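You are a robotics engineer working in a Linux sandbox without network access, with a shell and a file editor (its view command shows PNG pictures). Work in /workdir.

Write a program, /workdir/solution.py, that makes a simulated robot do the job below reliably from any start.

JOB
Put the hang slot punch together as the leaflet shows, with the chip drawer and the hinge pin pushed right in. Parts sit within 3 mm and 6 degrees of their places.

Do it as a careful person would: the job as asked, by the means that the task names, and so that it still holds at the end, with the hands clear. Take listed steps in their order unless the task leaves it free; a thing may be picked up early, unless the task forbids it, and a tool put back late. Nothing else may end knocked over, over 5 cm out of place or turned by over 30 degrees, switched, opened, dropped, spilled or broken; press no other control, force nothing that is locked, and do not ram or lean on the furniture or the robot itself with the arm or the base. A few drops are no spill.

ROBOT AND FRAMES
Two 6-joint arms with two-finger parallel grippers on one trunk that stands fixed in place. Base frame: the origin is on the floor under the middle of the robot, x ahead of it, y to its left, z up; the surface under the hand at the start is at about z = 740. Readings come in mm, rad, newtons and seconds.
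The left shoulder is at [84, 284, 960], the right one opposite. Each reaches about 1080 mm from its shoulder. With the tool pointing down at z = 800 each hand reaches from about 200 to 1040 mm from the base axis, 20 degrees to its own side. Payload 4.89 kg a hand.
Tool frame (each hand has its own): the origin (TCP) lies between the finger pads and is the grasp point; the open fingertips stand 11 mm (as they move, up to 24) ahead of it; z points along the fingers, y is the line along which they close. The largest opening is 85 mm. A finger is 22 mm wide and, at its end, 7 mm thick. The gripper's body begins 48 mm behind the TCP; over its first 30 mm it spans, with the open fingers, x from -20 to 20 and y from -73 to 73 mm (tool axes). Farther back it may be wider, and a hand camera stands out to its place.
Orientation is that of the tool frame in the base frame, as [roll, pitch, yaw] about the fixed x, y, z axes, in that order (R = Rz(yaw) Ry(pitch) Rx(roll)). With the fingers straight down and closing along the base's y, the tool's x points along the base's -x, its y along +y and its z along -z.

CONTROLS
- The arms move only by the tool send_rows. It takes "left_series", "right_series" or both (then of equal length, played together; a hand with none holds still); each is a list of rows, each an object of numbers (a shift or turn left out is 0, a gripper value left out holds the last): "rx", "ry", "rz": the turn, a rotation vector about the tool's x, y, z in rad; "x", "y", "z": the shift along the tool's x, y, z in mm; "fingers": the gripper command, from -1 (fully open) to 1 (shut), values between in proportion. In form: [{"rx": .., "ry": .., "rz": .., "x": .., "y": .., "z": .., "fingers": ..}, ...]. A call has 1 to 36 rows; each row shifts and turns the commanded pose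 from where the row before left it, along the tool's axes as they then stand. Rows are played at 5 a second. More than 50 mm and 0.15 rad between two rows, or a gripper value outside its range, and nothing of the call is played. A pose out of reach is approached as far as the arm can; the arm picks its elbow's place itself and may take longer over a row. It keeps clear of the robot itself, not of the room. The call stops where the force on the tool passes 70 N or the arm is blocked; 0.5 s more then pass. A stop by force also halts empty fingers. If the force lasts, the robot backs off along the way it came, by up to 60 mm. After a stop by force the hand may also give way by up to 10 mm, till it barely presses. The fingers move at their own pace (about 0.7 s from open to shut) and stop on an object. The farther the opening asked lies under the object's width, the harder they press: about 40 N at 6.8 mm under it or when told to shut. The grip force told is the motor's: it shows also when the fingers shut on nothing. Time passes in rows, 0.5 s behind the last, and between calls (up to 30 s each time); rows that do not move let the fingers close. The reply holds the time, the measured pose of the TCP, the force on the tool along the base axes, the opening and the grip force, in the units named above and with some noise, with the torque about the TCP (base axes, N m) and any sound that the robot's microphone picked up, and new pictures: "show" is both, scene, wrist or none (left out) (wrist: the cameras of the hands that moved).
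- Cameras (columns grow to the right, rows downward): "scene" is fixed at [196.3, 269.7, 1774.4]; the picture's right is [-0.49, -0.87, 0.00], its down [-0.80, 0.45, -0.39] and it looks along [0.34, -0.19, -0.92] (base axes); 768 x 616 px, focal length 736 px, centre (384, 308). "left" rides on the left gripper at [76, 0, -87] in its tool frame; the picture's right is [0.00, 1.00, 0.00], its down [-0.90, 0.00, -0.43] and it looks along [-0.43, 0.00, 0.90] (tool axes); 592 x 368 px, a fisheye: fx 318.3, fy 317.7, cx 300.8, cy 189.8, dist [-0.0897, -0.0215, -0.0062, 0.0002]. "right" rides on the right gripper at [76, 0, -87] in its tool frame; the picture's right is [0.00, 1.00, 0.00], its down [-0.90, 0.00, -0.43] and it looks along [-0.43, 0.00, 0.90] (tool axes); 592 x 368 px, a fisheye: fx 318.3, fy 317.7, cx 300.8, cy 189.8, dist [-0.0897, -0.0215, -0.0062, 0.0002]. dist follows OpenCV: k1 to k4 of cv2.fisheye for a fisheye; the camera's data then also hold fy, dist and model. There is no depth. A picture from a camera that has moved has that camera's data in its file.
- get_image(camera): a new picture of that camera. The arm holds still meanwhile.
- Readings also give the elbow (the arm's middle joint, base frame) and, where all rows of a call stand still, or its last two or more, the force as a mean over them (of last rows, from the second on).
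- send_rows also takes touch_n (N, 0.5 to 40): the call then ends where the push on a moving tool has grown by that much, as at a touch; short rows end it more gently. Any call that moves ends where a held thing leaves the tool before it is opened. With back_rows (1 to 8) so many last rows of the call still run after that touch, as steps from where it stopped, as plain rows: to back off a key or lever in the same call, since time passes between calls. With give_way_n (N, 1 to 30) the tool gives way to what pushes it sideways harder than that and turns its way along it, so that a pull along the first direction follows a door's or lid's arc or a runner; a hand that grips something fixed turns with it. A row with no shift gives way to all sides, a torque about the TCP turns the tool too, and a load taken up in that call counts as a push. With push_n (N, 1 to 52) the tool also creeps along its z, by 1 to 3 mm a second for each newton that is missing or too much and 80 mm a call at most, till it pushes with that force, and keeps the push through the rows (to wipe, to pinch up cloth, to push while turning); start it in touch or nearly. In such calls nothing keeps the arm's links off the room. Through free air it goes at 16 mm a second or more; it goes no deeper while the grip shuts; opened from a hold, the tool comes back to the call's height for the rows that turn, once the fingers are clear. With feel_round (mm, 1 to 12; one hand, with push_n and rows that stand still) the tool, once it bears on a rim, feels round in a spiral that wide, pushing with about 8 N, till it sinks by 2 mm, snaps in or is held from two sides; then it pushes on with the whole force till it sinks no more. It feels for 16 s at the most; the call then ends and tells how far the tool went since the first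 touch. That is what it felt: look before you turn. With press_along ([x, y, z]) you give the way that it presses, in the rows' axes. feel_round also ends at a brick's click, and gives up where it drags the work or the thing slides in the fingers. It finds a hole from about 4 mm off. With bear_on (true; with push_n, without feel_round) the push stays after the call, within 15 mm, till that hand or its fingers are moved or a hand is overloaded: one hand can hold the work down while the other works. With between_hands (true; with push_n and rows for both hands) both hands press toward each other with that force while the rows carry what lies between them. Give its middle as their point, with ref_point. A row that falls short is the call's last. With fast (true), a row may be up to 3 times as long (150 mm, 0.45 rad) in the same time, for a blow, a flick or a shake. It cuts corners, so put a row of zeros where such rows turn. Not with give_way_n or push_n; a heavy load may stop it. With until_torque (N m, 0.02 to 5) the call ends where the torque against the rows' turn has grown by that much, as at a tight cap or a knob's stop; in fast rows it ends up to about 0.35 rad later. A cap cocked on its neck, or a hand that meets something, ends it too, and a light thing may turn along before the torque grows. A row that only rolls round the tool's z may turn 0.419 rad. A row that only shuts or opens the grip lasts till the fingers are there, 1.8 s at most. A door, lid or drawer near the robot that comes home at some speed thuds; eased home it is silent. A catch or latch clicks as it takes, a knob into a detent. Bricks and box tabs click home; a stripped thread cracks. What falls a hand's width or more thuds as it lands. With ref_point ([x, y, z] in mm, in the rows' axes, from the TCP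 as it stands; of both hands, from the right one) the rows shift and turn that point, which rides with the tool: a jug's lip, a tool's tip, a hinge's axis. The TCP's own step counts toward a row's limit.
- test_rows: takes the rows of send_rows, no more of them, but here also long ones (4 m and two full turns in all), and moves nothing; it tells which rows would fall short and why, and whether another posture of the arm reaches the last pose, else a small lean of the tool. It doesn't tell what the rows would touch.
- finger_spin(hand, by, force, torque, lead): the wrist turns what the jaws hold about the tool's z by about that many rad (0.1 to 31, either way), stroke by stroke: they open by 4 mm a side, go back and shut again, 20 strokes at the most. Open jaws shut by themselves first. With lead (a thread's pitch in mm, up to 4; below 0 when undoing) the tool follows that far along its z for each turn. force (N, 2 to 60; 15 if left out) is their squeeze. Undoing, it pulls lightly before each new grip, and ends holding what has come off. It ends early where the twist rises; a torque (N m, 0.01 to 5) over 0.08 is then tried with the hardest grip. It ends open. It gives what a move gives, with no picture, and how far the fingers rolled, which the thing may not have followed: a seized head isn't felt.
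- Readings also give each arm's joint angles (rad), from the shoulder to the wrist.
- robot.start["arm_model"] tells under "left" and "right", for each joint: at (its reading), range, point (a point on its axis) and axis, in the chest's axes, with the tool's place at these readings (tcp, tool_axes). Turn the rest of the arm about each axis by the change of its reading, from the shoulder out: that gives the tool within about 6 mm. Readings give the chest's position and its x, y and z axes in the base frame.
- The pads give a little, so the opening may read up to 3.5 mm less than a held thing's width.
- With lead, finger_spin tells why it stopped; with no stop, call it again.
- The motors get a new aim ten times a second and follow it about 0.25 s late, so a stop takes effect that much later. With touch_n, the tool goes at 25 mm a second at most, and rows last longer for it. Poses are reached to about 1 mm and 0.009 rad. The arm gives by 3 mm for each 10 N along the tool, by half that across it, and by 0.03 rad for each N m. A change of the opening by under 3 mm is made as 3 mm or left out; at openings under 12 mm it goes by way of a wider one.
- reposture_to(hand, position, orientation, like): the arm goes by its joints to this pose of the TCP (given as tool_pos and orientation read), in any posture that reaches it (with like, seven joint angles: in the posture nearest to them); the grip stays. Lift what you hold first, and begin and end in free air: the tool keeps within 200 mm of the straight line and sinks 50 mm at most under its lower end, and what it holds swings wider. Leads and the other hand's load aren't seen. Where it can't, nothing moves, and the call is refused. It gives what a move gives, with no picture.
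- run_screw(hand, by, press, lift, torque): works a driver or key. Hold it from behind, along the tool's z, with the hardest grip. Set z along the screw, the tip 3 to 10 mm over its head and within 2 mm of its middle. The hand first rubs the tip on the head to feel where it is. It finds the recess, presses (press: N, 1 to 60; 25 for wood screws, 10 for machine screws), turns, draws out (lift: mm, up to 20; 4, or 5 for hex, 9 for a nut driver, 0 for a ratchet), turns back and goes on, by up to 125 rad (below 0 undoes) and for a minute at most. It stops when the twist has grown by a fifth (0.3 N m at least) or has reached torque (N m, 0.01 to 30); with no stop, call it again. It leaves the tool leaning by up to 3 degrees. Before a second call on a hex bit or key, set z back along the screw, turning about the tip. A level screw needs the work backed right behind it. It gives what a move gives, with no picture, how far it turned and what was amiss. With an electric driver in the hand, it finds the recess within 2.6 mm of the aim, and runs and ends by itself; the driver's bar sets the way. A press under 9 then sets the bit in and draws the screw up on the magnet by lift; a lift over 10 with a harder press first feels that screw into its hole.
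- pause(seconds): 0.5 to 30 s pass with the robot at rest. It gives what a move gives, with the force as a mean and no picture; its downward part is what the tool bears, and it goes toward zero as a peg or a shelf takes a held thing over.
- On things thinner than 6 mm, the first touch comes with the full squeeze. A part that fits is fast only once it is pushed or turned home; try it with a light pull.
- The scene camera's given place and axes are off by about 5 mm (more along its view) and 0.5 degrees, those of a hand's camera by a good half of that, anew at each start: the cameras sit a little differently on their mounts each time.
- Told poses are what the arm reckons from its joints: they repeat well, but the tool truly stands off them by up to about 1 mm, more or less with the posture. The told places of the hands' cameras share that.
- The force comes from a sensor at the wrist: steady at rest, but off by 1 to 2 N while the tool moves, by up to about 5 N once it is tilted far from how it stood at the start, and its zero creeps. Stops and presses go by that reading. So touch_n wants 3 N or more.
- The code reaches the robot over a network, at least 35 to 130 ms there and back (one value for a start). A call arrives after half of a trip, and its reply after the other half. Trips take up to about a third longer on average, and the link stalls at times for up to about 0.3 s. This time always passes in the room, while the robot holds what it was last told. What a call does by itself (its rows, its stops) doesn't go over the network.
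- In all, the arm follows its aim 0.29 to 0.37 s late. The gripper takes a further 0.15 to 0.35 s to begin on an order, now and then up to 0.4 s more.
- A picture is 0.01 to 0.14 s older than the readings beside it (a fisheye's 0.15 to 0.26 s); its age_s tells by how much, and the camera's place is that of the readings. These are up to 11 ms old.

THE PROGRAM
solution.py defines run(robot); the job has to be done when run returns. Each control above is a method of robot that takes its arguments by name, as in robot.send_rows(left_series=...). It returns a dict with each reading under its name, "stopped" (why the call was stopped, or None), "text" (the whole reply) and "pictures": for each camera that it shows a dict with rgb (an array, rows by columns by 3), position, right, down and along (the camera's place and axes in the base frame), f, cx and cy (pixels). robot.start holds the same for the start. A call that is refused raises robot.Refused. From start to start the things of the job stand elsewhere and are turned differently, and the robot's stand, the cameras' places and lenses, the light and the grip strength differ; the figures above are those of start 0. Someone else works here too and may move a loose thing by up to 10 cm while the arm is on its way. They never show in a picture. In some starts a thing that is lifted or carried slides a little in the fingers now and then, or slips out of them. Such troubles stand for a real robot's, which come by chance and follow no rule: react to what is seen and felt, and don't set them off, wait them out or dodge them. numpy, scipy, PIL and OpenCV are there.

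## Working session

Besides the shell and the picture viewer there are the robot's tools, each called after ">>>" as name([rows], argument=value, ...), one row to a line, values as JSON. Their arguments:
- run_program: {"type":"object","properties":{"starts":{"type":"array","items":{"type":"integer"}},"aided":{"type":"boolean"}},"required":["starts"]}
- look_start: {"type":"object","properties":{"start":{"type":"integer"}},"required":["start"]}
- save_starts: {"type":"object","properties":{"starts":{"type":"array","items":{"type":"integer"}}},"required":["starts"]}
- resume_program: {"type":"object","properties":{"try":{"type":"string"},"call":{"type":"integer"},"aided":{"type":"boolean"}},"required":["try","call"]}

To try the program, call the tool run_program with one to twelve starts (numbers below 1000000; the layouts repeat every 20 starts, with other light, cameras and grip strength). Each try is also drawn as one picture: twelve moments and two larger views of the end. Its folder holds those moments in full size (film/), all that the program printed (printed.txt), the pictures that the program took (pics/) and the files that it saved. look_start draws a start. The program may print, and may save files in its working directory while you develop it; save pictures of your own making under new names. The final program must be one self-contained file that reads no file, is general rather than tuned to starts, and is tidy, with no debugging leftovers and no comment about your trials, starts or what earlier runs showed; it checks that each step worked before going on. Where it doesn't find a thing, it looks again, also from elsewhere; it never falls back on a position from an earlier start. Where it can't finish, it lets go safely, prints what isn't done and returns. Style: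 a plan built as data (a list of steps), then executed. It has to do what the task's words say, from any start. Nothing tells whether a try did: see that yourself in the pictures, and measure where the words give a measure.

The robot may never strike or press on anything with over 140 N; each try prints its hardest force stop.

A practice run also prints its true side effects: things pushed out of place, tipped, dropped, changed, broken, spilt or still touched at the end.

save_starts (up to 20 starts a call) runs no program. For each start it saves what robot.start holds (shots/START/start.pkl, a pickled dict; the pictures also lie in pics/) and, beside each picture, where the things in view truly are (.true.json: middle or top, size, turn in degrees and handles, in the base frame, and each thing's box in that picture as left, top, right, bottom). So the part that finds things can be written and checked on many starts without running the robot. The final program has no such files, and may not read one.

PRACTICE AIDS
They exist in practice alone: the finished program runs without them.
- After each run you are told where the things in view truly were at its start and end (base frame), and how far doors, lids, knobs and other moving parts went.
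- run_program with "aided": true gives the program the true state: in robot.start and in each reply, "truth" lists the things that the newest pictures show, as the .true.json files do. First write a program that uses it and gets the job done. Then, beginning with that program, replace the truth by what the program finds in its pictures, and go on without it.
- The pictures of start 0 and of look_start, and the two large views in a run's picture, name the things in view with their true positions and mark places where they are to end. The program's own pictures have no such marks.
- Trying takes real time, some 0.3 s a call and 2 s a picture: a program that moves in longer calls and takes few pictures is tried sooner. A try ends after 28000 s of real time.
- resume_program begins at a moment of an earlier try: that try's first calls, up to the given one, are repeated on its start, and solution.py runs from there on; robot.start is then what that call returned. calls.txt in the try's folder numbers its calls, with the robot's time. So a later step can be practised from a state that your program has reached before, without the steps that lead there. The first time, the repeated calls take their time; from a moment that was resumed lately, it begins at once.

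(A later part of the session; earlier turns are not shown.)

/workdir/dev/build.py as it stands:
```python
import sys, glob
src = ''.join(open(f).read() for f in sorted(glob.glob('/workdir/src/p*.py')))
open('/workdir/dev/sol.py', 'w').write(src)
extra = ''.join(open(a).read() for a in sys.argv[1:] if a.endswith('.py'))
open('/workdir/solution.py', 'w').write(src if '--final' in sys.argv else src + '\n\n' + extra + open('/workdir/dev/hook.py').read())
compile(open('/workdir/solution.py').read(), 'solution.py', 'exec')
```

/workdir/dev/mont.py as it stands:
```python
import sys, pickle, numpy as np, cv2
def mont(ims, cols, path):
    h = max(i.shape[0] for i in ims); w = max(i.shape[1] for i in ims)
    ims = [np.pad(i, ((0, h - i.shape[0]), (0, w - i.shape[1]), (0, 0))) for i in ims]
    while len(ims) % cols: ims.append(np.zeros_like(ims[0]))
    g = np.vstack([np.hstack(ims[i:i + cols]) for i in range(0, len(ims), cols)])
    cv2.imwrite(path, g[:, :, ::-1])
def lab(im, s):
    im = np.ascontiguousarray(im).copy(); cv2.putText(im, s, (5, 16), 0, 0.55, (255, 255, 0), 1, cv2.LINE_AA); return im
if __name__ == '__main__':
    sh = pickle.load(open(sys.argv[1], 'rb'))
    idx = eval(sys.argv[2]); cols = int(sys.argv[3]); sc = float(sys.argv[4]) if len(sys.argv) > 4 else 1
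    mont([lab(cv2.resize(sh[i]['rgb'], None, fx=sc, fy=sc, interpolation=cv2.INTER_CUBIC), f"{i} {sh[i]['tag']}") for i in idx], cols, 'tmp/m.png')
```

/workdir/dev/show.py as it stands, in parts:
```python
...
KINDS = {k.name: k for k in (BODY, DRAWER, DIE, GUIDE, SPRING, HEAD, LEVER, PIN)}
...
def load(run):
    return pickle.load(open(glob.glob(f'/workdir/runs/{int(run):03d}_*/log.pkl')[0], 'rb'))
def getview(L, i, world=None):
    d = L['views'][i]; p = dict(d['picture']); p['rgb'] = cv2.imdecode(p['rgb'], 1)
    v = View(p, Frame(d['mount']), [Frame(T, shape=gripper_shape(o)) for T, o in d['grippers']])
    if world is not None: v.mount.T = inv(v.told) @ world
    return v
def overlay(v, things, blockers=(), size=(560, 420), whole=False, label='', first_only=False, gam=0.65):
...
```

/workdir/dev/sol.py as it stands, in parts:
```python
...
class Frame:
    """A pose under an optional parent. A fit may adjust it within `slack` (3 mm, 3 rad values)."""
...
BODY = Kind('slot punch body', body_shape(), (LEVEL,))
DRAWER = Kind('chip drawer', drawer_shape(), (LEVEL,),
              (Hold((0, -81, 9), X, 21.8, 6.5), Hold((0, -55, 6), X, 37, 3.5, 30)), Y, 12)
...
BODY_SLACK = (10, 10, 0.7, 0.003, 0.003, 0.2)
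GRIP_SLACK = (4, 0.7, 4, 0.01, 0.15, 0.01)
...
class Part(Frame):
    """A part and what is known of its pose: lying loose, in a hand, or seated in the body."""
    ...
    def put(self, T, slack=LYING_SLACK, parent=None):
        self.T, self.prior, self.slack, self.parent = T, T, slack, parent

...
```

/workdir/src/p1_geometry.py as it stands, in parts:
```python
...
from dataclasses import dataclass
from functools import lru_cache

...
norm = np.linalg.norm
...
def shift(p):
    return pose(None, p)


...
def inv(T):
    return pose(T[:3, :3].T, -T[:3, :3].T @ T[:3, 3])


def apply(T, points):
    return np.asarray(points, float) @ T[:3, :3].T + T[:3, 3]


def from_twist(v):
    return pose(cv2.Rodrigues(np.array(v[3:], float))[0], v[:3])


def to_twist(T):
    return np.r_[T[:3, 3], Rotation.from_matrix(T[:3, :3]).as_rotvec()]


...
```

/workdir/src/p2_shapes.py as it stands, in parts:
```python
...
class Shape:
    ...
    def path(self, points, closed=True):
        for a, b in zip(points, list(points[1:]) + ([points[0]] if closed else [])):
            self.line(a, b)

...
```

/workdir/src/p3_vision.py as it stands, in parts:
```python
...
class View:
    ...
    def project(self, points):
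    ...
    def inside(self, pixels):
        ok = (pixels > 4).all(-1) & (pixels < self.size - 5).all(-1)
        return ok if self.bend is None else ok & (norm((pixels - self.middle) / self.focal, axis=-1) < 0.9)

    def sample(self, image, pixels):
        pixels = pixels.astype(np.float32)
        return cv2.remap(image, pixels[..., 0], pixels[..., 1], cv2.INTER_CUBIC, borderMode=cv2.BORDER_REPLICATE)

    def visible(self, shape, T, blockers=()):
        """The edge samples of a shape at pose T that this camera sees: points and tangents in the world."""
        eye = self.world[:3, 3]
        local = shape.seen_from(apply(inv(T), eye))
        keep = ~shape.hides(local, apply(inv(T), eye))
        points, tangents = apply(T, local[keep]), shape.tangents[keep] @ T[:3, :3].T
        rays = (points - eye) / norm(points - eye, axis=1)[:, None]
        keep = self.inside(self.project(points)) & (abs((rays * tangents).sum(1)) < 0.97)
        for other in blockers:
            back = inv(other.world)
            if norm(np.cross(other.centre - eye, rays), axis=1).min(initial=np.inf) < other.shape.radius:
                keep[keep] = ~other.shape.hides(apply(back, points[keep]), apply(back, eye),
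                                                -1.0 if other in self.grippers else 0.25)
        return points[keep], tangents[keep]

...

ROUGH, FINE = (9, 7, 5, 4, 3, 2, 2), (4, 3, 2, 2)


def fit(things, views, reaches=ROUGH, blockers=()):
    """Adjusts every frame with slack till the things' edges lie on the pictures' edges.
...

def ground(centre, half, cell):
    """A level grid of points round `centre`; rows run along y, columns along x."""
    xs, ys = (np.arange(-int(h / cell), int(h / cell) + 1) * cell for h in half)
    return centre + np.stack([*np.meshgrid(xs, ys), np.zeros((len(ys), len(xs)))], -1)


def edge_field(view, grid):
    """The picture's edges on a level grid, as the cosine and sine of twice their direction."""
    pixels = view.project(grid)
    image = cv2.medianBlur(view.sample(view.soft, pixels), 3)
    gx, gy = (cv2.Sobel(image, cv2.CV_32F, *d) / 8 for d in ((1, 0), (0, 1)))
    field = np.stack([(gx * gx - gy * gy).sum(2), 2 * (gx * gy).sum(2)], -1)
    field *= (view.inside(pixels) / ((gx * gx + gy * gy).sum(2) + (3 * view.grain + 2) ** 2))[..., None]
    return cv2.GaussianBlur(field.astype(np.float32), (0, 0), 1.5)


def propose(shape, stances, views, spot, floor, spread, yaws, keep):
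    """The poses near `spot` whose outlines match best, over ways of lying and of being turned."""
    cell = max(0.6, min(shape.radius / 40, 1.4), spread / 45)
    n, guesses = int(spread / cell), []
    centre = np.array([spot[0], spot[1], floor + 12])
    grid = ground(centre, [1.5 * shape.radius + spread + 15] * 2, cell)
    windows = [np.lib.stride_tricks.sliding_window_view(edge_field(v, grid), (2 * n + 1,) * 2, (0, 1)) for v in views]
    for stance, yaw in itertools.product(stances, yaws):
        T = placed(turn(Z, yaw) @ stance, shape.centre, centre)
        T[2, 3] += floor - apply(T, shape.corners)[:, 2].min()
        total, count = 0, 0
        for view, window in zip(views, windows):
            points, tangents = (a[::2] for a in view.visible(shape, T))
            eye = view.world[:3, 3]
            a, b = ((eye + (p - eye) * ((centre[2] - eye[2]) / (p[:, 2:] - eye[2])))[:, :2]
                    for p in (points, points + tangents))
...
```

```bash
cd /workdir && head -50 runs/006_start13/printed.txt | cut -c1-600; python3 dev/show.py 6
```

```text
mount left [-1.4179 -2.4131  0.1112  0.0003  0.0019 -0.0001] body [574.488 -15.922 746.008  -0.     -0.001   0.001] 0.7844770671849745
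mount right [-0.3143 -0.5137  0.5391 -0.0009  0.0035 -0.0012] body [574.006 -14.986 746.083   0.002  -0.001  -0.002] 0.7216879690785639
== chip drawer 39.2
found chip drawer [ 584.1 -303.3  753.9] [-0.008 -0.012  1.462] 0.73
pick [ 624.8 -307.6  772.5] [0.01 0.09 0.  ] -6 (0, -81, 9) moved [-0.1  0.2  0.2] 0.78
grip 22.1 24.8 [-0.2  0.1  0.6]
  measure chip drawer 0.64 slip [-0.306 -0.064  0.826 -0.     0.006  0.   ] body 0.72 [573.795 -14.424 746.462  -0.      0.     -0.001]
  measure chip drawer 0.58 slip [ 0.665 -0.03  -1.051 -0.001 -0.018  0.001] body 0.64 [574.055 -14.866 746.018  -0.001  -0.      0.003]
  ready [ 0.269 -0.45   0.335  0.002  0.001  0.003]
  went (0, 0) left 17.8 force [0.5 2.9 3. ] True
  measure chip drawer 0.46 slip [-0.793  0.195  0.307 -0.     0.013 -0.003] body 0.17 [573.389 -15.108 746.064  -0.      0.     -0.007]
  ready [-0.766 -2.307 -1.131 -0.015  0.001 -0.001]
  went (0, 0) left 11.7 force [0.2 0.7 0.2] True
  measure chip drawer 0.28 slip [-0.731 -0.287  1.02   0.001  0.007 -0.   ] body 0.15 [573.715 -14.927 746.094   0.      0.     -0.001]
  ready [-0.402 -0.327  0.046  0.004 -0.001  0.009]
  went (0.8, 0) left 37.2 force [ 0.2  0.2 -0.3] True
  measure chip drawer 0.4 slip [-0.586  0.061  0.751  0.001  0.026 -0.002] body 0.14 [573.36  -15.71  745.792   0.      0.      0.026]
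  ready [ 0.202 -0.834  0.086  0.003 -0.005 -0.012]
  went (-0.8, 0) left 32.5 force [-1.3  0.6  1.4] True
  measure chip drawer 0.46 slip [ 0.102 -0.044 -0.562 -0.002  0.015  0.01 ] body 0.18 [572.279 -16.651 745.655   0.     -0.      0.042]
  ready [ 0.239 -1.154  0.024 -0.003 -0.008 -0.008]
  went (0, 0.8) left 13.5 force [0.7 1.2 0.7] True
  measure chip drawer 0.58 slip [-0.459  0.012  0.972 -0.001  0.042  0.01 ] body 0.12 [571.942 -17.43  745.949   0.     -0.      0.055]
  ready [ 0.262 -0.587 -0.091  0.006 -0.001 -0.008]
  went (0, -0.8) left 10.9 force [0.6 0.9 3.2] True
  measure chip drawer 0.58 slip [-0.29   0.127  0.779  0.001  0.068  0.004] body 0.19 [571.139 -17.615 746.169  -0.001  -0.      0.078]
  ready [ 0.599 -0.206 -0.412 -0.003  0.001  0.004]
  went (1.6, 0) left 9.5 force [-0.1  0.9  3.1] True
  measure chip drawer 0.59 slip [-1.26   0.02   2.323  0.     0.115 -0.004] body 0.05 [570.691 -17.598 745.719   0.     -0.      0.104]
  ready [-1.009  0.299 -0.102 -0.002 -0.008 -0.011]
  went (-1.6, 0) left 6.3 force [ 2.7 -2.3  0.2] False
  push 14.616507008147623 [-0.4 -3.   0.1] [-0.8  0.2  0.2] dth: 0.0
right_grip_force: 19.9
right_joint angles: [0.281, 0.571, 0.0, 1.936, 2.553, 1.319, -1.388]
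right_elbow: [279.2, -349.9, 1318.1]
right joints allow a turn about the tool's z of: [4.363, -1.571]
chest position: [0.1, 0.1, 959.9]
chest axes: [[1.0, 0.0, 0.0], [0.0, 1.0, 0.0], [0.0, 0.0, 1.0]]
  push 14.616507008147623 [-0.3 -2.7  0.1] [-0.8  0.   0. ] 0
right_grip_force: 19.7
right_joint angles: [0.281, 0.571, 0.0, 1.936, 2.553, 1.319, -1.388]
right_elbow: [279.2, -349.9, 1318.1]
right joints allow a turn about the tool's z of: [4.363, -1.571]
chest position: [0.1, 0.1, 959.9]
chest axes: [[1.0, 0.0, 0.0], [0.0, 1.0, 0.0001], [0.0, -0.0001, 1.0]]
  push 14.616507008147623 [-0.5 -2.6  0.3] [-1.   0.2 -0.1] 0
right_grip_force: 19.8
right_joint angles: [0.281, 0.571, 0.0, 1.936, 2.553, 1.319, -1.388]
right_elbow: [279.2, -349.9, 1318.1]
right joints allow a turn about the tool's z of: [4.363, -1.571]

f0 [0] ['body'] call 3 0.54 
f1 [0, 1, 2, 3] ['body'] call 3 0.78 
f2 [4] ['body'] call 12 0.64 
f3 [4, 5, 6, 7] ['body'] call 12 0.72 
f4 [8, 9] ['drawer'] call 20 0.73 0.60 0.26 0.23 0.22 
f9 [10] ['drawer'] call 24 0.78 
f10 [11] ['drawer', 'body'] call 30 0.64/0.72 
f11 [12] ['drawer', 'body'] call 34 0.58/0.64 
f12 [13] ['drawer', 'body'] call 43 0.46/0.17 
f13 [14] ['drawer', 'body'] call 51 0.28/0.15 
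f14 [15] ['drawer', 'body'] call 59 0.40/0.14 
f15 [16] ['drawer', 'body'] call 65 0.46/0.18 
f16 [17] ['drawer', 'body'] call 72 0.58/0.12 
f17 [18] ['drawer', 'body'] call 77 0.58/0.19 
f18 [19] ['drawer', 'body'] call 85 0.59/0.05 
f19 [20] ['drawer', 'body'] call 103 0.14/0.18 
f20 [21, 22] ['plate'] call 107 0.48 0.48 0.71 0.50 0.15 
f25 [23] ['plate'] call 111 0.68 
f26 [24] ['plate', 'body'] call 115 0.72/0.23 
f27 [25] ['plate', 'body'] call 122 0.75/0.28 
f28 [26] ['plate', 'body'] call 127 0.71/0.28 
f29 [27] ['plate', 'body'] call 135 0.69/0.27 
f30 [28] ['plate', 'body'] call 143 0.72/0.27 
f31 [29] ['plate', 'body'] call 149 0.70/0.27 
f32 [30] ['plate', 'body'] call 154 0.71/0.26 
f33 [31] ['plate', 'body'] call 162 0.70/0.27 
f34 [32] ['plate', 'body'] call 169 0.73/0.28 
f35 [33] ['plate', 'body'] call 177 0.72/0.28 
```

View /workdir/runs/006_start13/film.png

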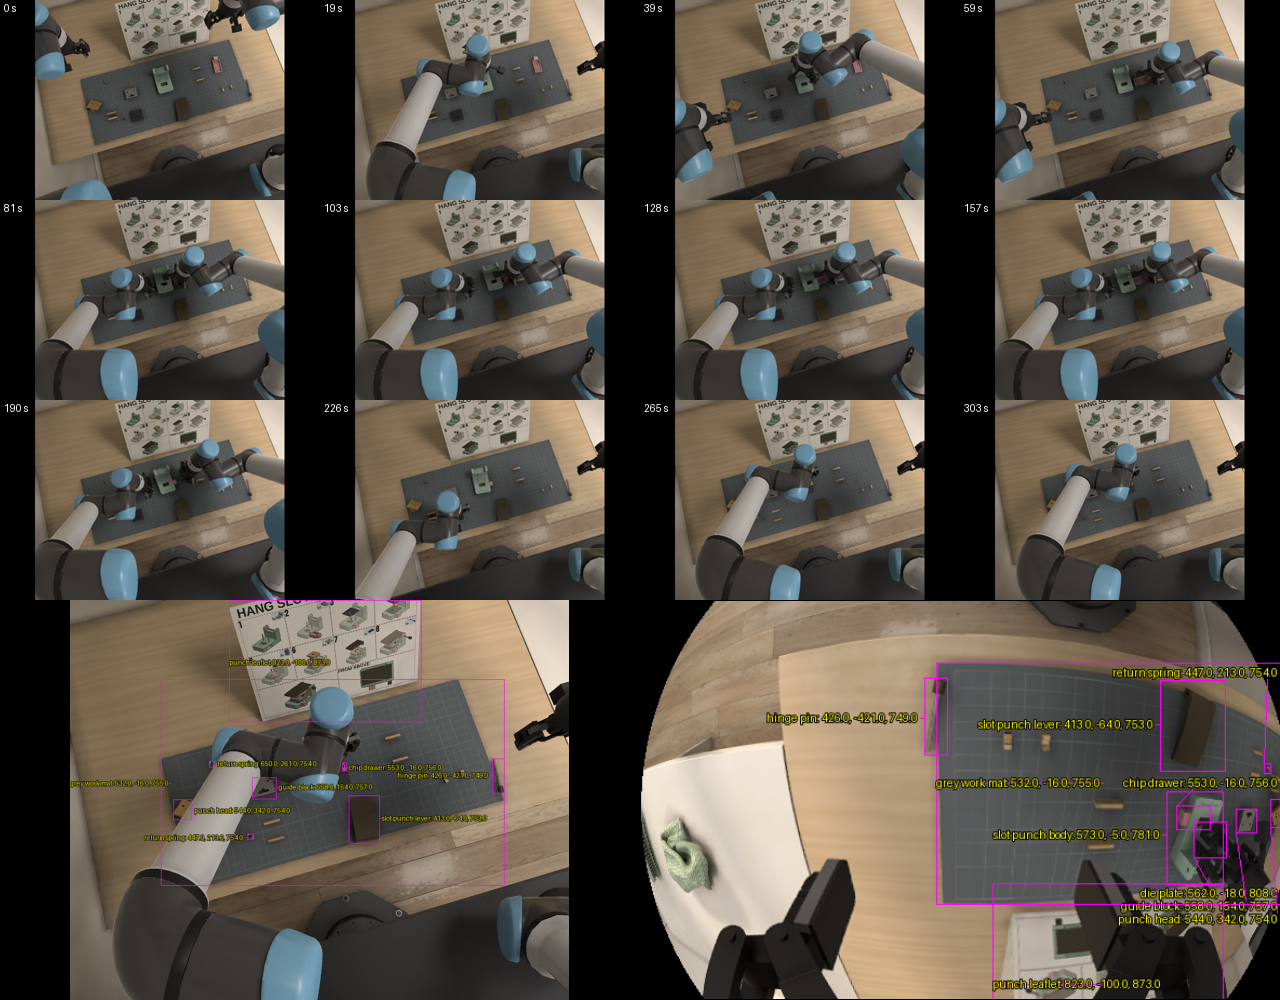

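```bash
cd /workdir && python3 dev/show.py 6 9,10,11,12,18,19,25,26,27 3 w; cat > dev/calls.py <<'E'
import sys, pickle, glob, numpy as np
np.set_printoptions(suppress=True, linewidth=200)
L=pickle.load(open(glob.glob(f'/workdir/runs/{int(sys.argv[1]):03d}_*/log.pkl')[0],'rb'))
a,b=int(sys.argv[2]),int(sys.argv[3])
for i,(n,kw,r) in enumerate(L['calls'],1):
    if a<=i<=b:
        if n=='get_image': print(i,'img',kw.get('camera')); continue
        arms=[k[:-7] for k in kw if k.endswith('_series')] or [kw.get('hand','left')]
        for arm in arms:
            rows=kw.get(arm+'_series',[])
            print(i,arm[0],len(rows),{k:v for k,v in kw.items() if not k.endswith('_series')},'t',r['t'],r[arm+'_tool_pos'],r[arm+'_orientation'],'F',r[arm+'_wrist_force'],'w',r[arm+'_grip_width'],r[arm+'_grip_force'],'| oF',r[('left' if arm=='right' else 'right')+'_wrist_force'],(r['stopped'] or '')[:110])
E
python3 dev/calls.py 6 24 52
```

```text
24 img right
25 r 9 {'touch_n': 8} t 52.4 [625.4, -307.7, 773.8] [3.14, -0.094, 3.042] F [-0.1, 0.1, 0.5] w 35.6 0.1 | oF [0.1, 0.2, 0.1] 
26 r 1 {} t 53.7 [625.4, -307.8, 773.8] [3.14, -0.094, 3.042] F [-0.2, 0.1, 0.6] w 22.1 24.8 | oF [0.1, 0.2, 0.2] 
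27 r 21 {} t 58.8 [553.6, -153.3, 775.2] [-3.142, -0.107, 1.571] F [-0.4, -0.5, -0.8] w 22.1 24.2 | oF [0.0, 0.3, 0.0] 
28 l 24 {} t 65.4 [554.2, 54.4, 772.8] [-3.14, 0.384, 1.567] F [-1.2, 0.7, 1.5] w 11.6 0.0 | oF [-0.1, -0.1, -0.1] 
29 l 4 {'touch_n': 4} t 66.5 [554.4, 53.8, 772.7] [-3.14, 0.384, 1.567] F [-0.6, -0.3, 0.5] w 11.6 0.1 | oF [-0.4, -0.5, -0.2] stopped in row 3 (left hand): the force on the tool changed by as much as was asked; the commanded pose now li
30 img right
31 r 1 {} t 67.8 [553.4, -138.7, 776.6] [-3.14, -0.096, 1.571] F [0.9, -0.5, -0.8] w 22.1 24.6 | oF [-0.6, 0.0, 0.0] 
32 r 1 {} t 68.8 [553.6, -138.5, 776.5] [-3.14, -0.098, 1.571] F [0.3, -0.4, -1.1] w 22.1 24.8 | oF [-0.7, -0.4, 0.4] 
33 r 1 {} t 69.8 [553.6, -138.4, 775.4] [-3.14, -0.098, 1.571] F [0.2, -0.3, -0.9] w 22.1 25.0 | oF [-0.5, 0.5, 0.3] 
34 img right
35 r 1 {} t 71.1 [554.4, -139.9, 774.6] [-3.14, -0.125, 1.579] F [0.4, 0.6, -0.2] w 22.1 24.8 | oF [-0.5, 0.1, 0.6] 
36 r 1 {} t 72.0 [554.6, -140.0, 773.8] [-3.14, -0.125, 1.579] F [-0.2, 0.2, 0.9] w 22.1 24.5 | oF [-0.5, 0.1, 0.5] 
37 r 1 {} t 73.0 [554.6, -140.0, 773.6] [-3.14, -0.125, 1.579] F [-0.1, -0.1, 2.7] w 22.1 24.8 | oF [-0.7, -0.2, 0.2] 
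38 r 1 {} t 74.0 [554.9, -140.1, 773.5] [-3.138, -0.127, 1.579] F [-2.0, 0.6, 3.5] w 22.1 24.8 | oF [-0.5, 0.0, 0.1] 
39 r 1 {} t 75.0 [555.0, -140.1, 773.4] [-3.14, -0.125, 1.579] F [-0.5, 0.0, 5.3] w 22.1 24.6 | oF [-0.5, 0.1, 0.2] 
40 r 33 {'touch_n': 10} t 81.4 [554.3, -86.4, 774.3] [3.142, -0.125, 1.578] F [0.5, 2.9, 3.0] w 22.1 25.2 | oF [-0.6, 0.0, 0.1] stopped in row 29 (right hand): the force on the tool changed by as much as was asked; the commanded pose now 
41 r 11 {} t 84.5 [554.9, -138.1, 773.1] [-3.141, -0.135, 1.58] F [-0.5, 5.5, 8.6] w 22.1 24.9 | oF [-0.7, 0.0, 0.0] 
42 r 1 {} t 85.4 [555.1, -138.7, 773.2] [-3.14, -0.131, 1.576] F [-2.5, 5.2, 15.3] w 22.1 24.7 | oF [-0.4, 0.0, 0.1] 
43 img right
44 r 1 {} t 86.8 [553.6, -139.7, 773.5] [3.141, -0.094, 1.555] F [1.6, 1.4, 6.1] w 22.1 24.7 | oF [-0.6, 0.4, 0.3] 
45 r 1 {} t 87.7 [552.2, -140.0, 773.6] [3.14, -0.089, 1.548] F [3.9, 1.7, 3.2] w 22.1 24.8 | oF [-0.9, 0.3, 0.8] 
46 r 1 {} t 88.7 [550.4, -139.6, 773.9] [-3.141, -0.082, 1.552] F [3.0, -0.1, 0.9] w 22.1 24.9 | oF [-0.6, 0.2, 0.3] 
47 r 1 {} t 89.7 [550.7, -139.4, 774.5] [-3.141, -0.078, 1.555] F [1.9, 0.4, 0.1] w 22.1 25.1 | oF [-0.7, 0.2, 0.3] 
48 r 1 {} t 90.7 [551.4, -139.7, 774.9] [-3.14, -0.077, 1.559] F [0.2, 1.0, -1.6] w 22.1 24.9 | oF [-0.6, 0.3, 0.4] 
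49 r 33 {'touch_n': 10} t 97.9 [552.2, -78.5, 775.2] [-3.141, -0.079, 1.557] F [0.2, 0.7, 0.2] w 22.1 24.6 | oF [-0.8, 0.2, 0.6] stopped in row 33 (right hand): the force on the tool changed by as much as was asked; the commanded pose now 
50 r 12 {} t 101.1 [551.9, -138.1, 778.8] [3.14, -0.093, 1.562] F [0.5, 1.2, -2.7] w 22.1 24.3 | oF [-0.8, 0.4, 0.4] 
51 img right
52 r 1 {} t 102.5 [554.5, -138.1, 775.8] [3.138, -0.1, 1.574] F [-1.3, -0.1, -1.0] w 22.1 24.9 | oF [-0.5, -0.2, 0.1] 
```

View /workdir/tmp/m.png

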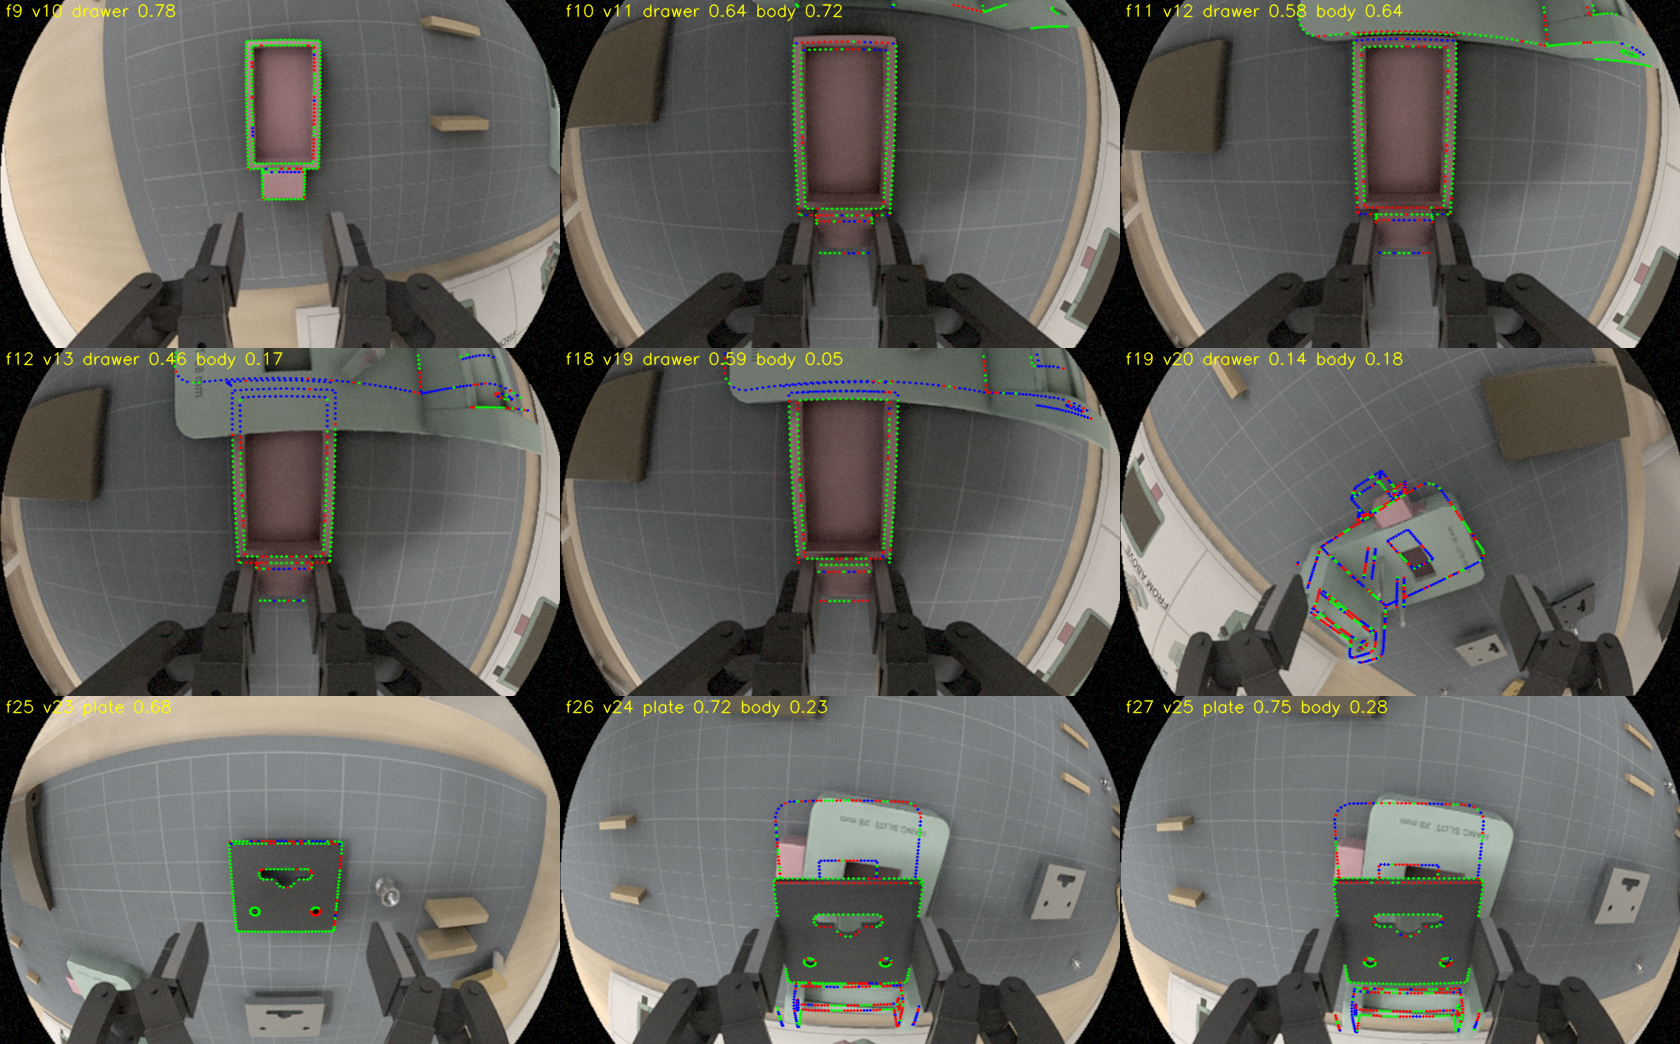

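```bash
cd /workdir && cat > tmp/t3.py <<'E'
import sys, time; sys.path.insert(0,'/workdir/dev')
from show import *
L=load(6)
ims=[]
for k in (9,10,11):
    f=L['fits'][k]; i,W=f['views'][0]; v=getview(L,i,W)
    ims.append(overlay(v,[Frame(f['things'][0][2],shape=DRAWER.shape)],size=(500,800),label='prior'))
mont(ims,3,'/workdir/tmp/m.png')
E
python3 tmp/t3.py
```

```text
(no output)
```

View /workdir/tmp/m.png

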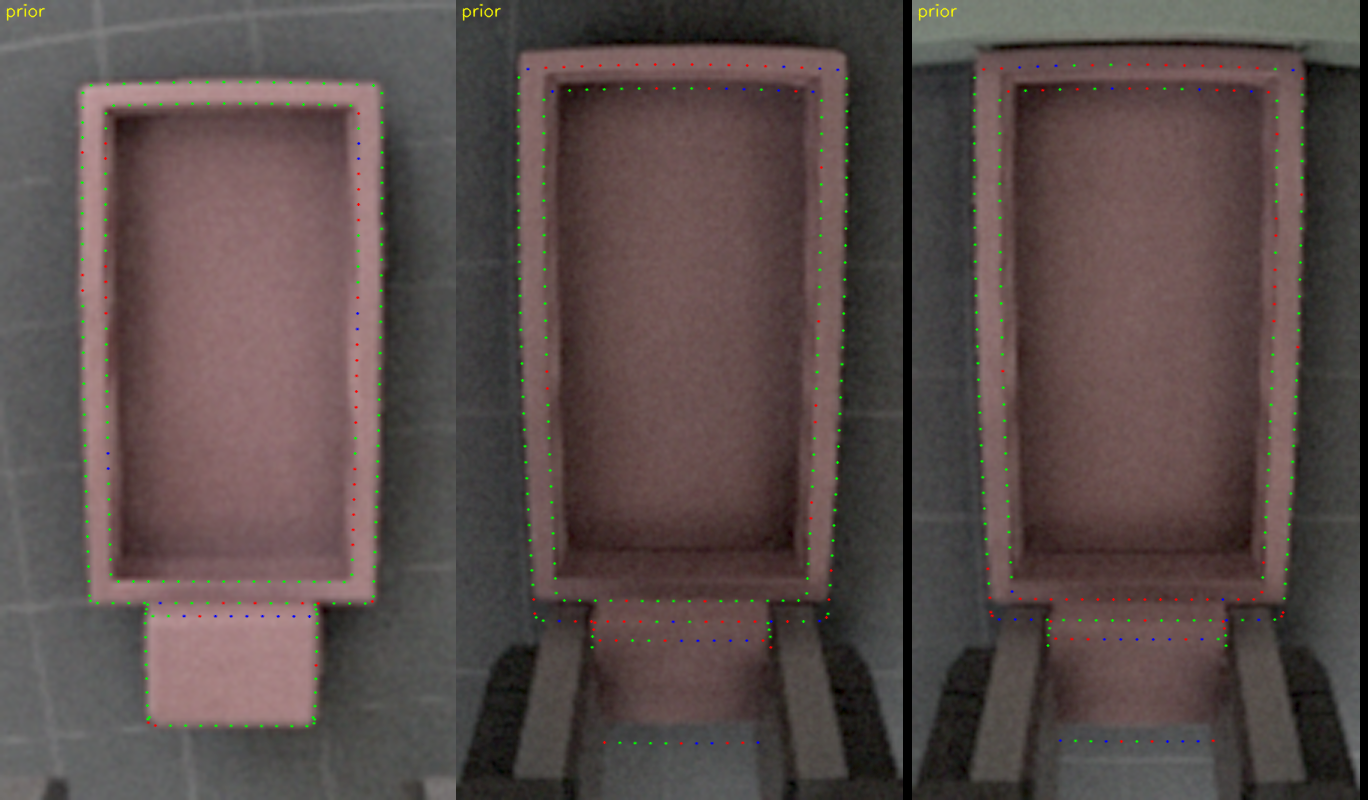

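```bash
cd /workdir && python3 - <<'E'
p='src/p3_vision.py'; s=open(p).read()
s=s.replace("from functools import lru_cache","from functools import cached_property, lru_cache")
s=s.replace('''def ground(centre, half, cell):''','''def refit(thing, frame, spans, views, blockers=(), keep=4):
    """Fits a thing that may have moved far: searches `frame` over `spans` (mm and rad) for good starts first."""
    start, before, spans = frame.T, frame.world, np.array(spans, float)
    twists = np.zeros((len(SCATTER), 6))
    twists[:, spans > 0] = SCATTER[:, :(spans > 0).sum()] * spans[spans > 0]
    turns, total = Rotation.from_rotvec(twists[:, 3:]).as_matrix().transpose(0, 2, 1), np.zeros(len(twists))
    for view in views:
        points, tangents = view.visible(thing.shape, thing.world, [b for b in (*blockers, *view.grippers) if b is not thing])
        every = 1 + len(points) // 120
        if len(points):
            total += view.match(*(apply(before, apply(inv(before), p[::every]) @ turns + twists[:, None, :3])
                                  for p in (points, points + 0.1 * tangents))).sum(1)
    starts, best = [np.zeros(6)], (-1.0, 0, start)
    lever = np.r_[1, 1, 1, [thing.shape.radius] * 3]
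    for twist in twists[np.argsort(-total)[:200]]:
        if len(starts) <= keep and all(norm((twist - other) * lever) > 2.5 for other in starts):
            starts.append(twist)
    for twist in starts:
        frame.T = start @ from_twist(twist)
        fit([thing], views, (5,) + FINE, blockers)
        best = max(best, (thing.score, thing.seen, frame.T), key=lambda b: b[0])
    thing.score, thing.seen, frame.T = best
    return thing.score


def ground(centre, half, cell):''')
s=s.replace('''ROUGH, FINE = (9, 7, 5, 4, 3, 2, 2), (4, 3, 2, 2)
''','''ROUGH, FINE = (9, 7, 5, 4, 3, 2, 2), (4, 3, 2, 2)
SCATTER = (np.arange(4000)[:, None] * 1.22074408 ** -np.arange(1.0, 4.0) + 0.5) % 1 * 2 - 1
''')
s=s.replace('''    def visible(self, shape, T, blockers=()):''','''    @cached_property
    def field(self):
        return edge_field(self.soft, self.grain)

    def match(self, points, ahead):
        """How well the picture's edges run from each point toward the point just ahead of it."""
        pixels = self.project(points)
        dx, dy = np.moveaxis(self.project(ahead) - pixels, -1, 0)
        cos, sin = np.moveaxis(self.sample(self.field, pixels), -1, 0)
        return self.inside(pixels) * (cos * (dy * dy - dx * dx) - 2 * sin * dx * dy) / (dx * dx + dy * dy + 1e-12)

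    def visible(self, shape, T, blockers=()):''')
a=s.index('def edge_field(view, grid):'); b=s.index('def propose(')
s=s[:a]+'''def edge_field(image, grain):
    """An image's edges, as the cosine and sine of twice the direction across them."""
    image = cv2.medianBlur(image, 3)
    gx, gy = (cv2.Sobel(image, cv2.CV_32F, *d) / 8 for d in ((1, 0), (0, 1)))
    field = np.stack([(gx * gx - gy * gy).sum(2), 2 * (gx * gy).sum(2)], -1)
    field /= ((gx * gx + gy * gy).sum(2) + (3 * grain + 2) ** 2)[..., None]
    return cv2.GaussianBlur(field, (0, 0), 1.5)


'''+s[b:]
s=s.replace("""    windows = [np.lib.stride_tricks.sliding_window_view(edge_field(v, grid), (2 * n + 1,) * 2, (0, 1)) for v in views]
""","""    windows = []
    for view in views:
        pixels = view.project(grid)
        field = edge_field(view.sample(view.soft, pixels), view.grain) * view.inside(pixels)[..., None]
        windows.append(np.lib.stride_tricks.sliding_window_view(field, (2 * n + 1,) * 2, (0, 1)))
""")
open(p,'w').write(s)
p='src/p1_geometry.py'; s=open(p).read()
s=s.replace("from functools import lru_cache","from functools import cached_property, lru_cache")
open(p,'w').write(s)
E
python3 dev/build.py; cat > tmp/t3.py <<'E'
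import sys, time; sys.path.insert(0,'/workdir/dev')
from show import *
L=load(6)
ims=[]
for k in (10,11,12,13,18,26,27):
    f=L['fits'][k]; i,W=f['views'][0]; v=getview(L,i,W); v.shake.slack=None
    kind=KINDS[f['things'][0][0]]
    tool=[g.T for g in v.grippers][1 if kind is DRAWER else 0]
    if k in (10,26): inh=inv(tool)@f['things'][0][2]
    c=shift(apply(inh,kind.holds[0].point))
    p=Part(kind); p.put(inv(c)@inh,None,Frame(c,GRIP_SLACK,Frame(tool)))
    b=Part(BODY); b.put(L['fits'][10]['things'][1][2],BODY_SLACK)
    t=time.time()
    refit(b,b,(15,15,0,0,0,0.15),[v],[p])
    refit(p,p.parent,(6,0,6,0,0.1,0),[v],[b])
    fit([p,b],[v],FINE)
    print(k,round(time.time()-t,2),round(p.score,2),to_twist(inv(c)@p.parent.T).round(4),round(b.score,2),to_twist(b.T).round(3), 'rel',to_twist(inv(b.T)@p.world).round(3))
    ims.append(overlay(v,[p,b],size=(500,400),label=str(k)))
mont(ims,3,'/workdir/tmp/m.png')
E
python3 tmp/t3.py
```

```text
10 0.92 0.8 [ 2.2677 -0.0876  1.73   -0.0018  0.0161  0.0008] 0.72 [573.795 -14.426 746.466  -0.      0.     -0.001] rel [-20.139 -53.541   2.483   0.019  -0.002   0.   ]
11 0.97 0.77 [ 1.8093  0.0483  1.8266 -0.0013  0.0232  0.0004] 0.64 [574.055 -14.866 746.021  -0.001  -0.      0.003] rel [-20.558 -38.643   2.697   0.017   0.     -0.003]
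12 0.89 0.73 [ 1.8269  0.1711  0.6332 -0.0001  0.0137 -0.0032] 0.22 [576.594 -30.049 746.711  -0.     -0.     -0.021] rel [-21.571 -23.656   3.044   0.04    0.002   0.03 ]
13 1.01 0.35 [ 2.1776 -0.2997  1.5477  0.0011  0.0209 -0.0006] 0.17 [567.146  -8.429 746.057  -0.     -0.      0.126] rel [-20.313 -42.44    5.771   0.009  -0.001  -0.135]
18 0.93 0.81 [ 2.7187  0.0228  0.4231 -0.0007  0.0786 -0.0045] 0.53 [577.49  -24.126 746.222  -0.     -0.      0.066] rel [-22.831 -30.69    2.435   0.009  -0.006   0.016]
26 0.9 0.74 [ 0.7743  0.0611  1.4171 -0.0063 -0.0054  0.001 ] 0.8 [573.678  -5.541 745.2     0.     -0.001  -0.075] rel [  1.52  -10.806  66.047   0.008  -0.001   0.162]
27 1.1 0.75 [ 0.7459  0.1614  0.655  -0.0034 -0.0069 -0.0001] 0.77 [573.81   -5.335 746.359   0.     -0.002  -0.076] rel [  1.771 -10.415  60.319  -0.002   0.002   0.163]
```

View /workdir/tmp/m.png

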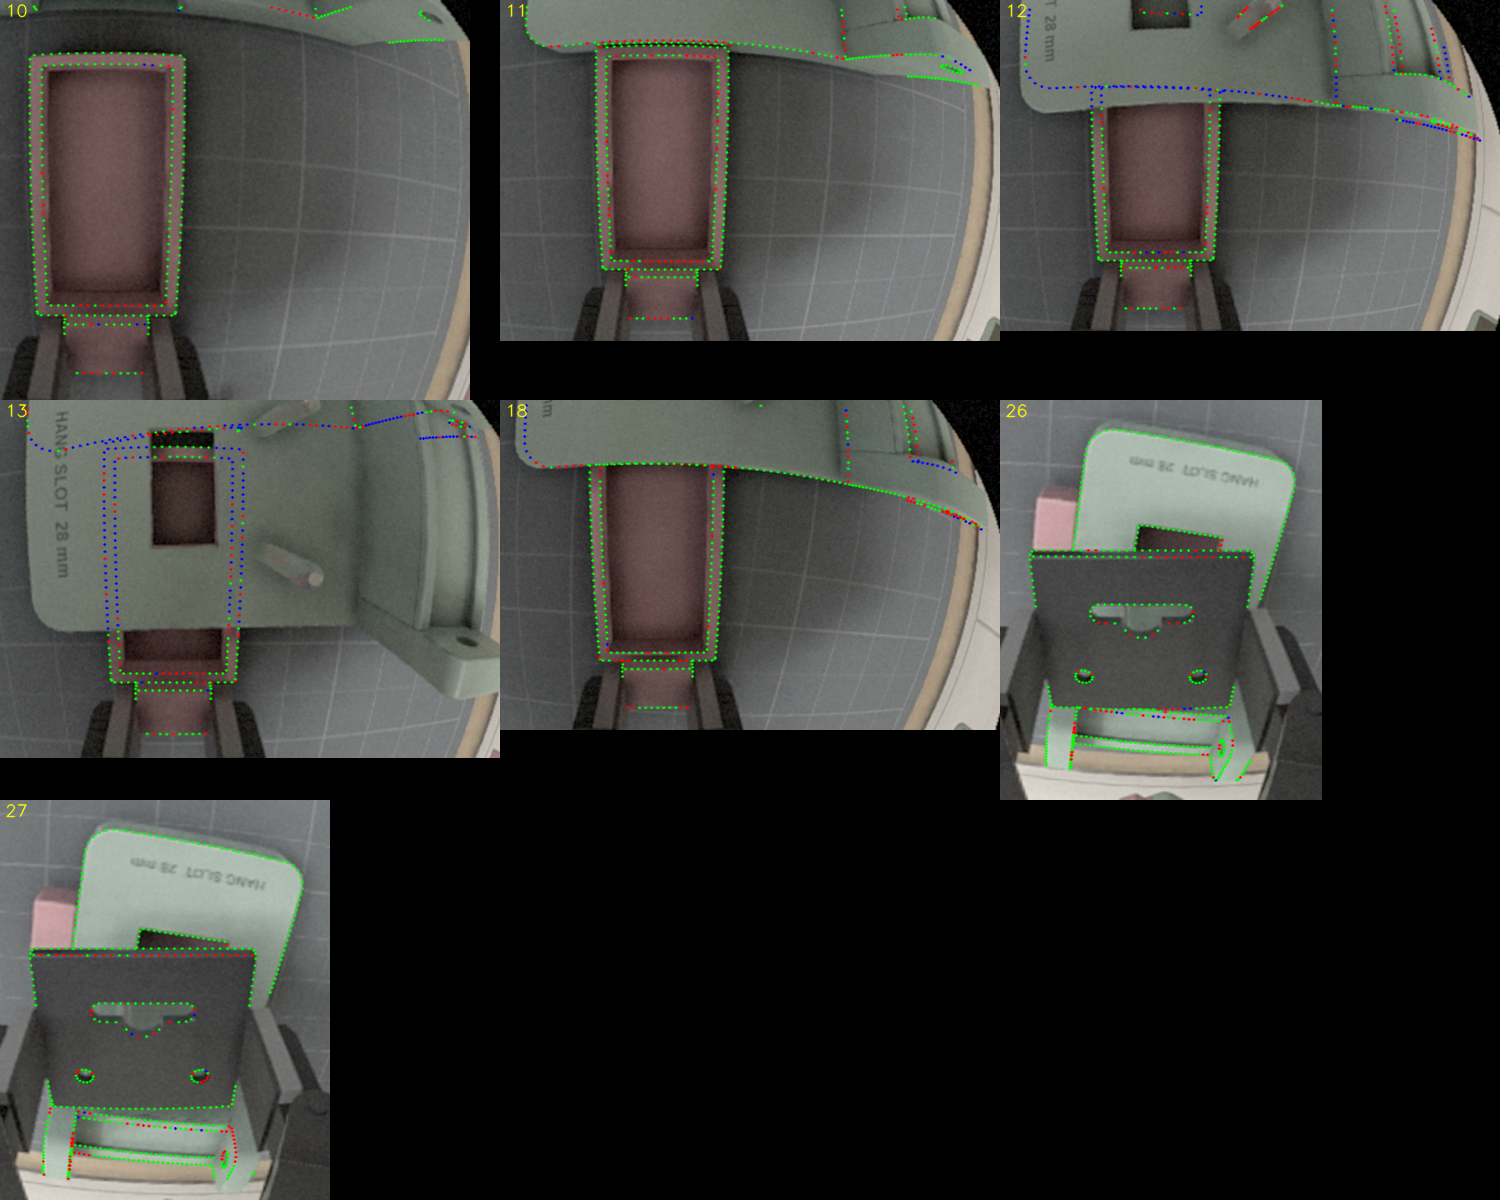

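```bash
cd /workdir && cat > tmp/t4.py <<'E'
import json, glob, numpy as np
for n in range(20):
    T={}
    for f in glob.glob(f'shots/{n}/pics/*.true.json'):
        d=json.load(open(f)); d=d if isinstance(d,list) else d.get('things',d)
        for t in d: T[(t['name'],tuple(t['centre']))]=t
    T=list(T.values()); m=[t for t in T if 'mat' in t['name']][0]['centre']
    lf=[t for t in T if 'leaflet' in t['name']][0]
    a=np.radians(lf['yaw']+90); c=np.array(lf['centre'][:2])-m[:2]
    R=np.array([[np.cos(a),-np.sin(a)],[np.sin(a),np.cos(a)]])
    feet=[(c+R@np.array([-lf['size'][1]/2,k*210])).round() for k in (-1,1)]
    print(n,m[:2],'leaf',feet[0],feet[1],' '.join(f"{t['name'].split()[-1]}({t['centre'][0]-m[0]:.0f},{t['centre'][1]-m[1]:.0f})" for t in T if t['name'].split()[-1] in ('drawer','spring','head','lever','pin')))
E
python3 tmp/t4.py
```

```text
0 [532.0, 84.0] leaf [ 221. -221.] [236. 199.] drawer(-124,-184) spring(-21,310) spring(111,152) head(19,435) lever(120,-98) pin(-124,-300)
1 [482.0, -16.0] leaf [ 264. -164.] [220. 254.] drawer(-163,-243) spring(-134,352) spring(68,327) head(92,210) lever(-108,20) pin(31,-321)
2 [432.0, -16.0] leaf [ 271. -310.] [191. 103.] drawer(59,-115) spring(-148,271) spring(9,100) head(-39,368) lever(-107,21) pin(-104,-119)
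3 [532.0, -16.0] leaf [ 230. -154.] [208. 266.] drawer(-50,-194) spring(-50,385) spring(-163,66) head(87,95) lever(118,-115) pin(17,-305)
4 [482.0, -16.0] leaf [ 190. -272.] [205. 148.] drawer(-146,-262) spring(-48,4) spring(-117,101) head(-107,296) lever(-168,-152) pin(71,-322)
5 [582.0, 84.0] leaf [ 237. -195.] [208. 224.] drawer(-86,-198) spring(-164,23) spring(101,298) head(7,408) lever(52,-204) pin(3,-352)
6 [482.0, 84.0] leaf [ 227. -276.] [191. 143.] drawer(-60,-106) spring(-17,172) spring(132,59) head(-173,107) lever(-98,-416) pin(-143,-195)
7 [532.0, 34.0] leaf [ 201. -110.] [260. 306.] drawer(0,-309) spring(139,84) spring(1,289) head(-176,1) lever(-88,-159) pin(-59,-398)
8 [432.0, -16.0] leaf [ 213. -184.] [249. 235.] drawer(-38,-121) spring(-168,173) spring(-60,19) head(149,99) lever(131,-133) pin(-41,-268)
9 [432.0, 34.0] leaf [ 209. -215.] [253. 203.] drawer(-100,-120) spring(-51,334) spring(-128,258) head(29,384) lever(25,-284) pin(-143,-364)
10 [532.0, 84.0] leaf [ 194. -248.] [288. 161.] drawer(-127,-231) spring(9,344) spring(44,102) head(-82,303) lever(-90,-421) pin(70,-284)
11 [532.0, -16.0] leaf [ 200. -231.] [207. 189.] drawer(-121,-96) spring(-91,71) spring(0,413) head(72,296) lever(120,135) pin(-64,-160)
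12 [482.0, 84.0] leaf [ 207. -118.] [236. 301.] drawer(-138,-266) spring(-63,78) spring(-107,299) head(63,327) lever(13,-268) pin(18,-365)
13 [532.0, -16.0] leaf [ 194. -294.] [194. 126.] drawer(52,-288) spring(118,277) spring(-85,229) head(12,358) lever(-120,-48) pin(-106,-405)
14 [382.0, -16.0] leaf [ 253. -290.] [209. 128.] drawer(-155,-124) spring(3,92) spring(33,352) head(98,293) lever(124,-195) pin(-6,-216)
15 [482.0, 34.0] leaf [ 256. -254.] [212. 164.] drawer(-173,-248) spring(10,294) spring(-36,345) head(-91,42) lever(-95,-366) pin(15,-292)
16 [532.0, -16.0] leaf [ 207. -134.] [258. 283.] drawer(-39,-216) spring(-114,226) spring(128,267) head(-32,417) lever(-5,-112) pin(-80,-376)Traceback (most recent call last):
  File "/workdir/tmp/t4.py", line 8, in <module>
    lf=[t for t in T if 'leaflet' in t['name']][0]
       ~~~~~~~~~~~~~~~~~~~~~~~~~~~~~~~~~~~~~~~~^^^
IndexError: list index out of range
```

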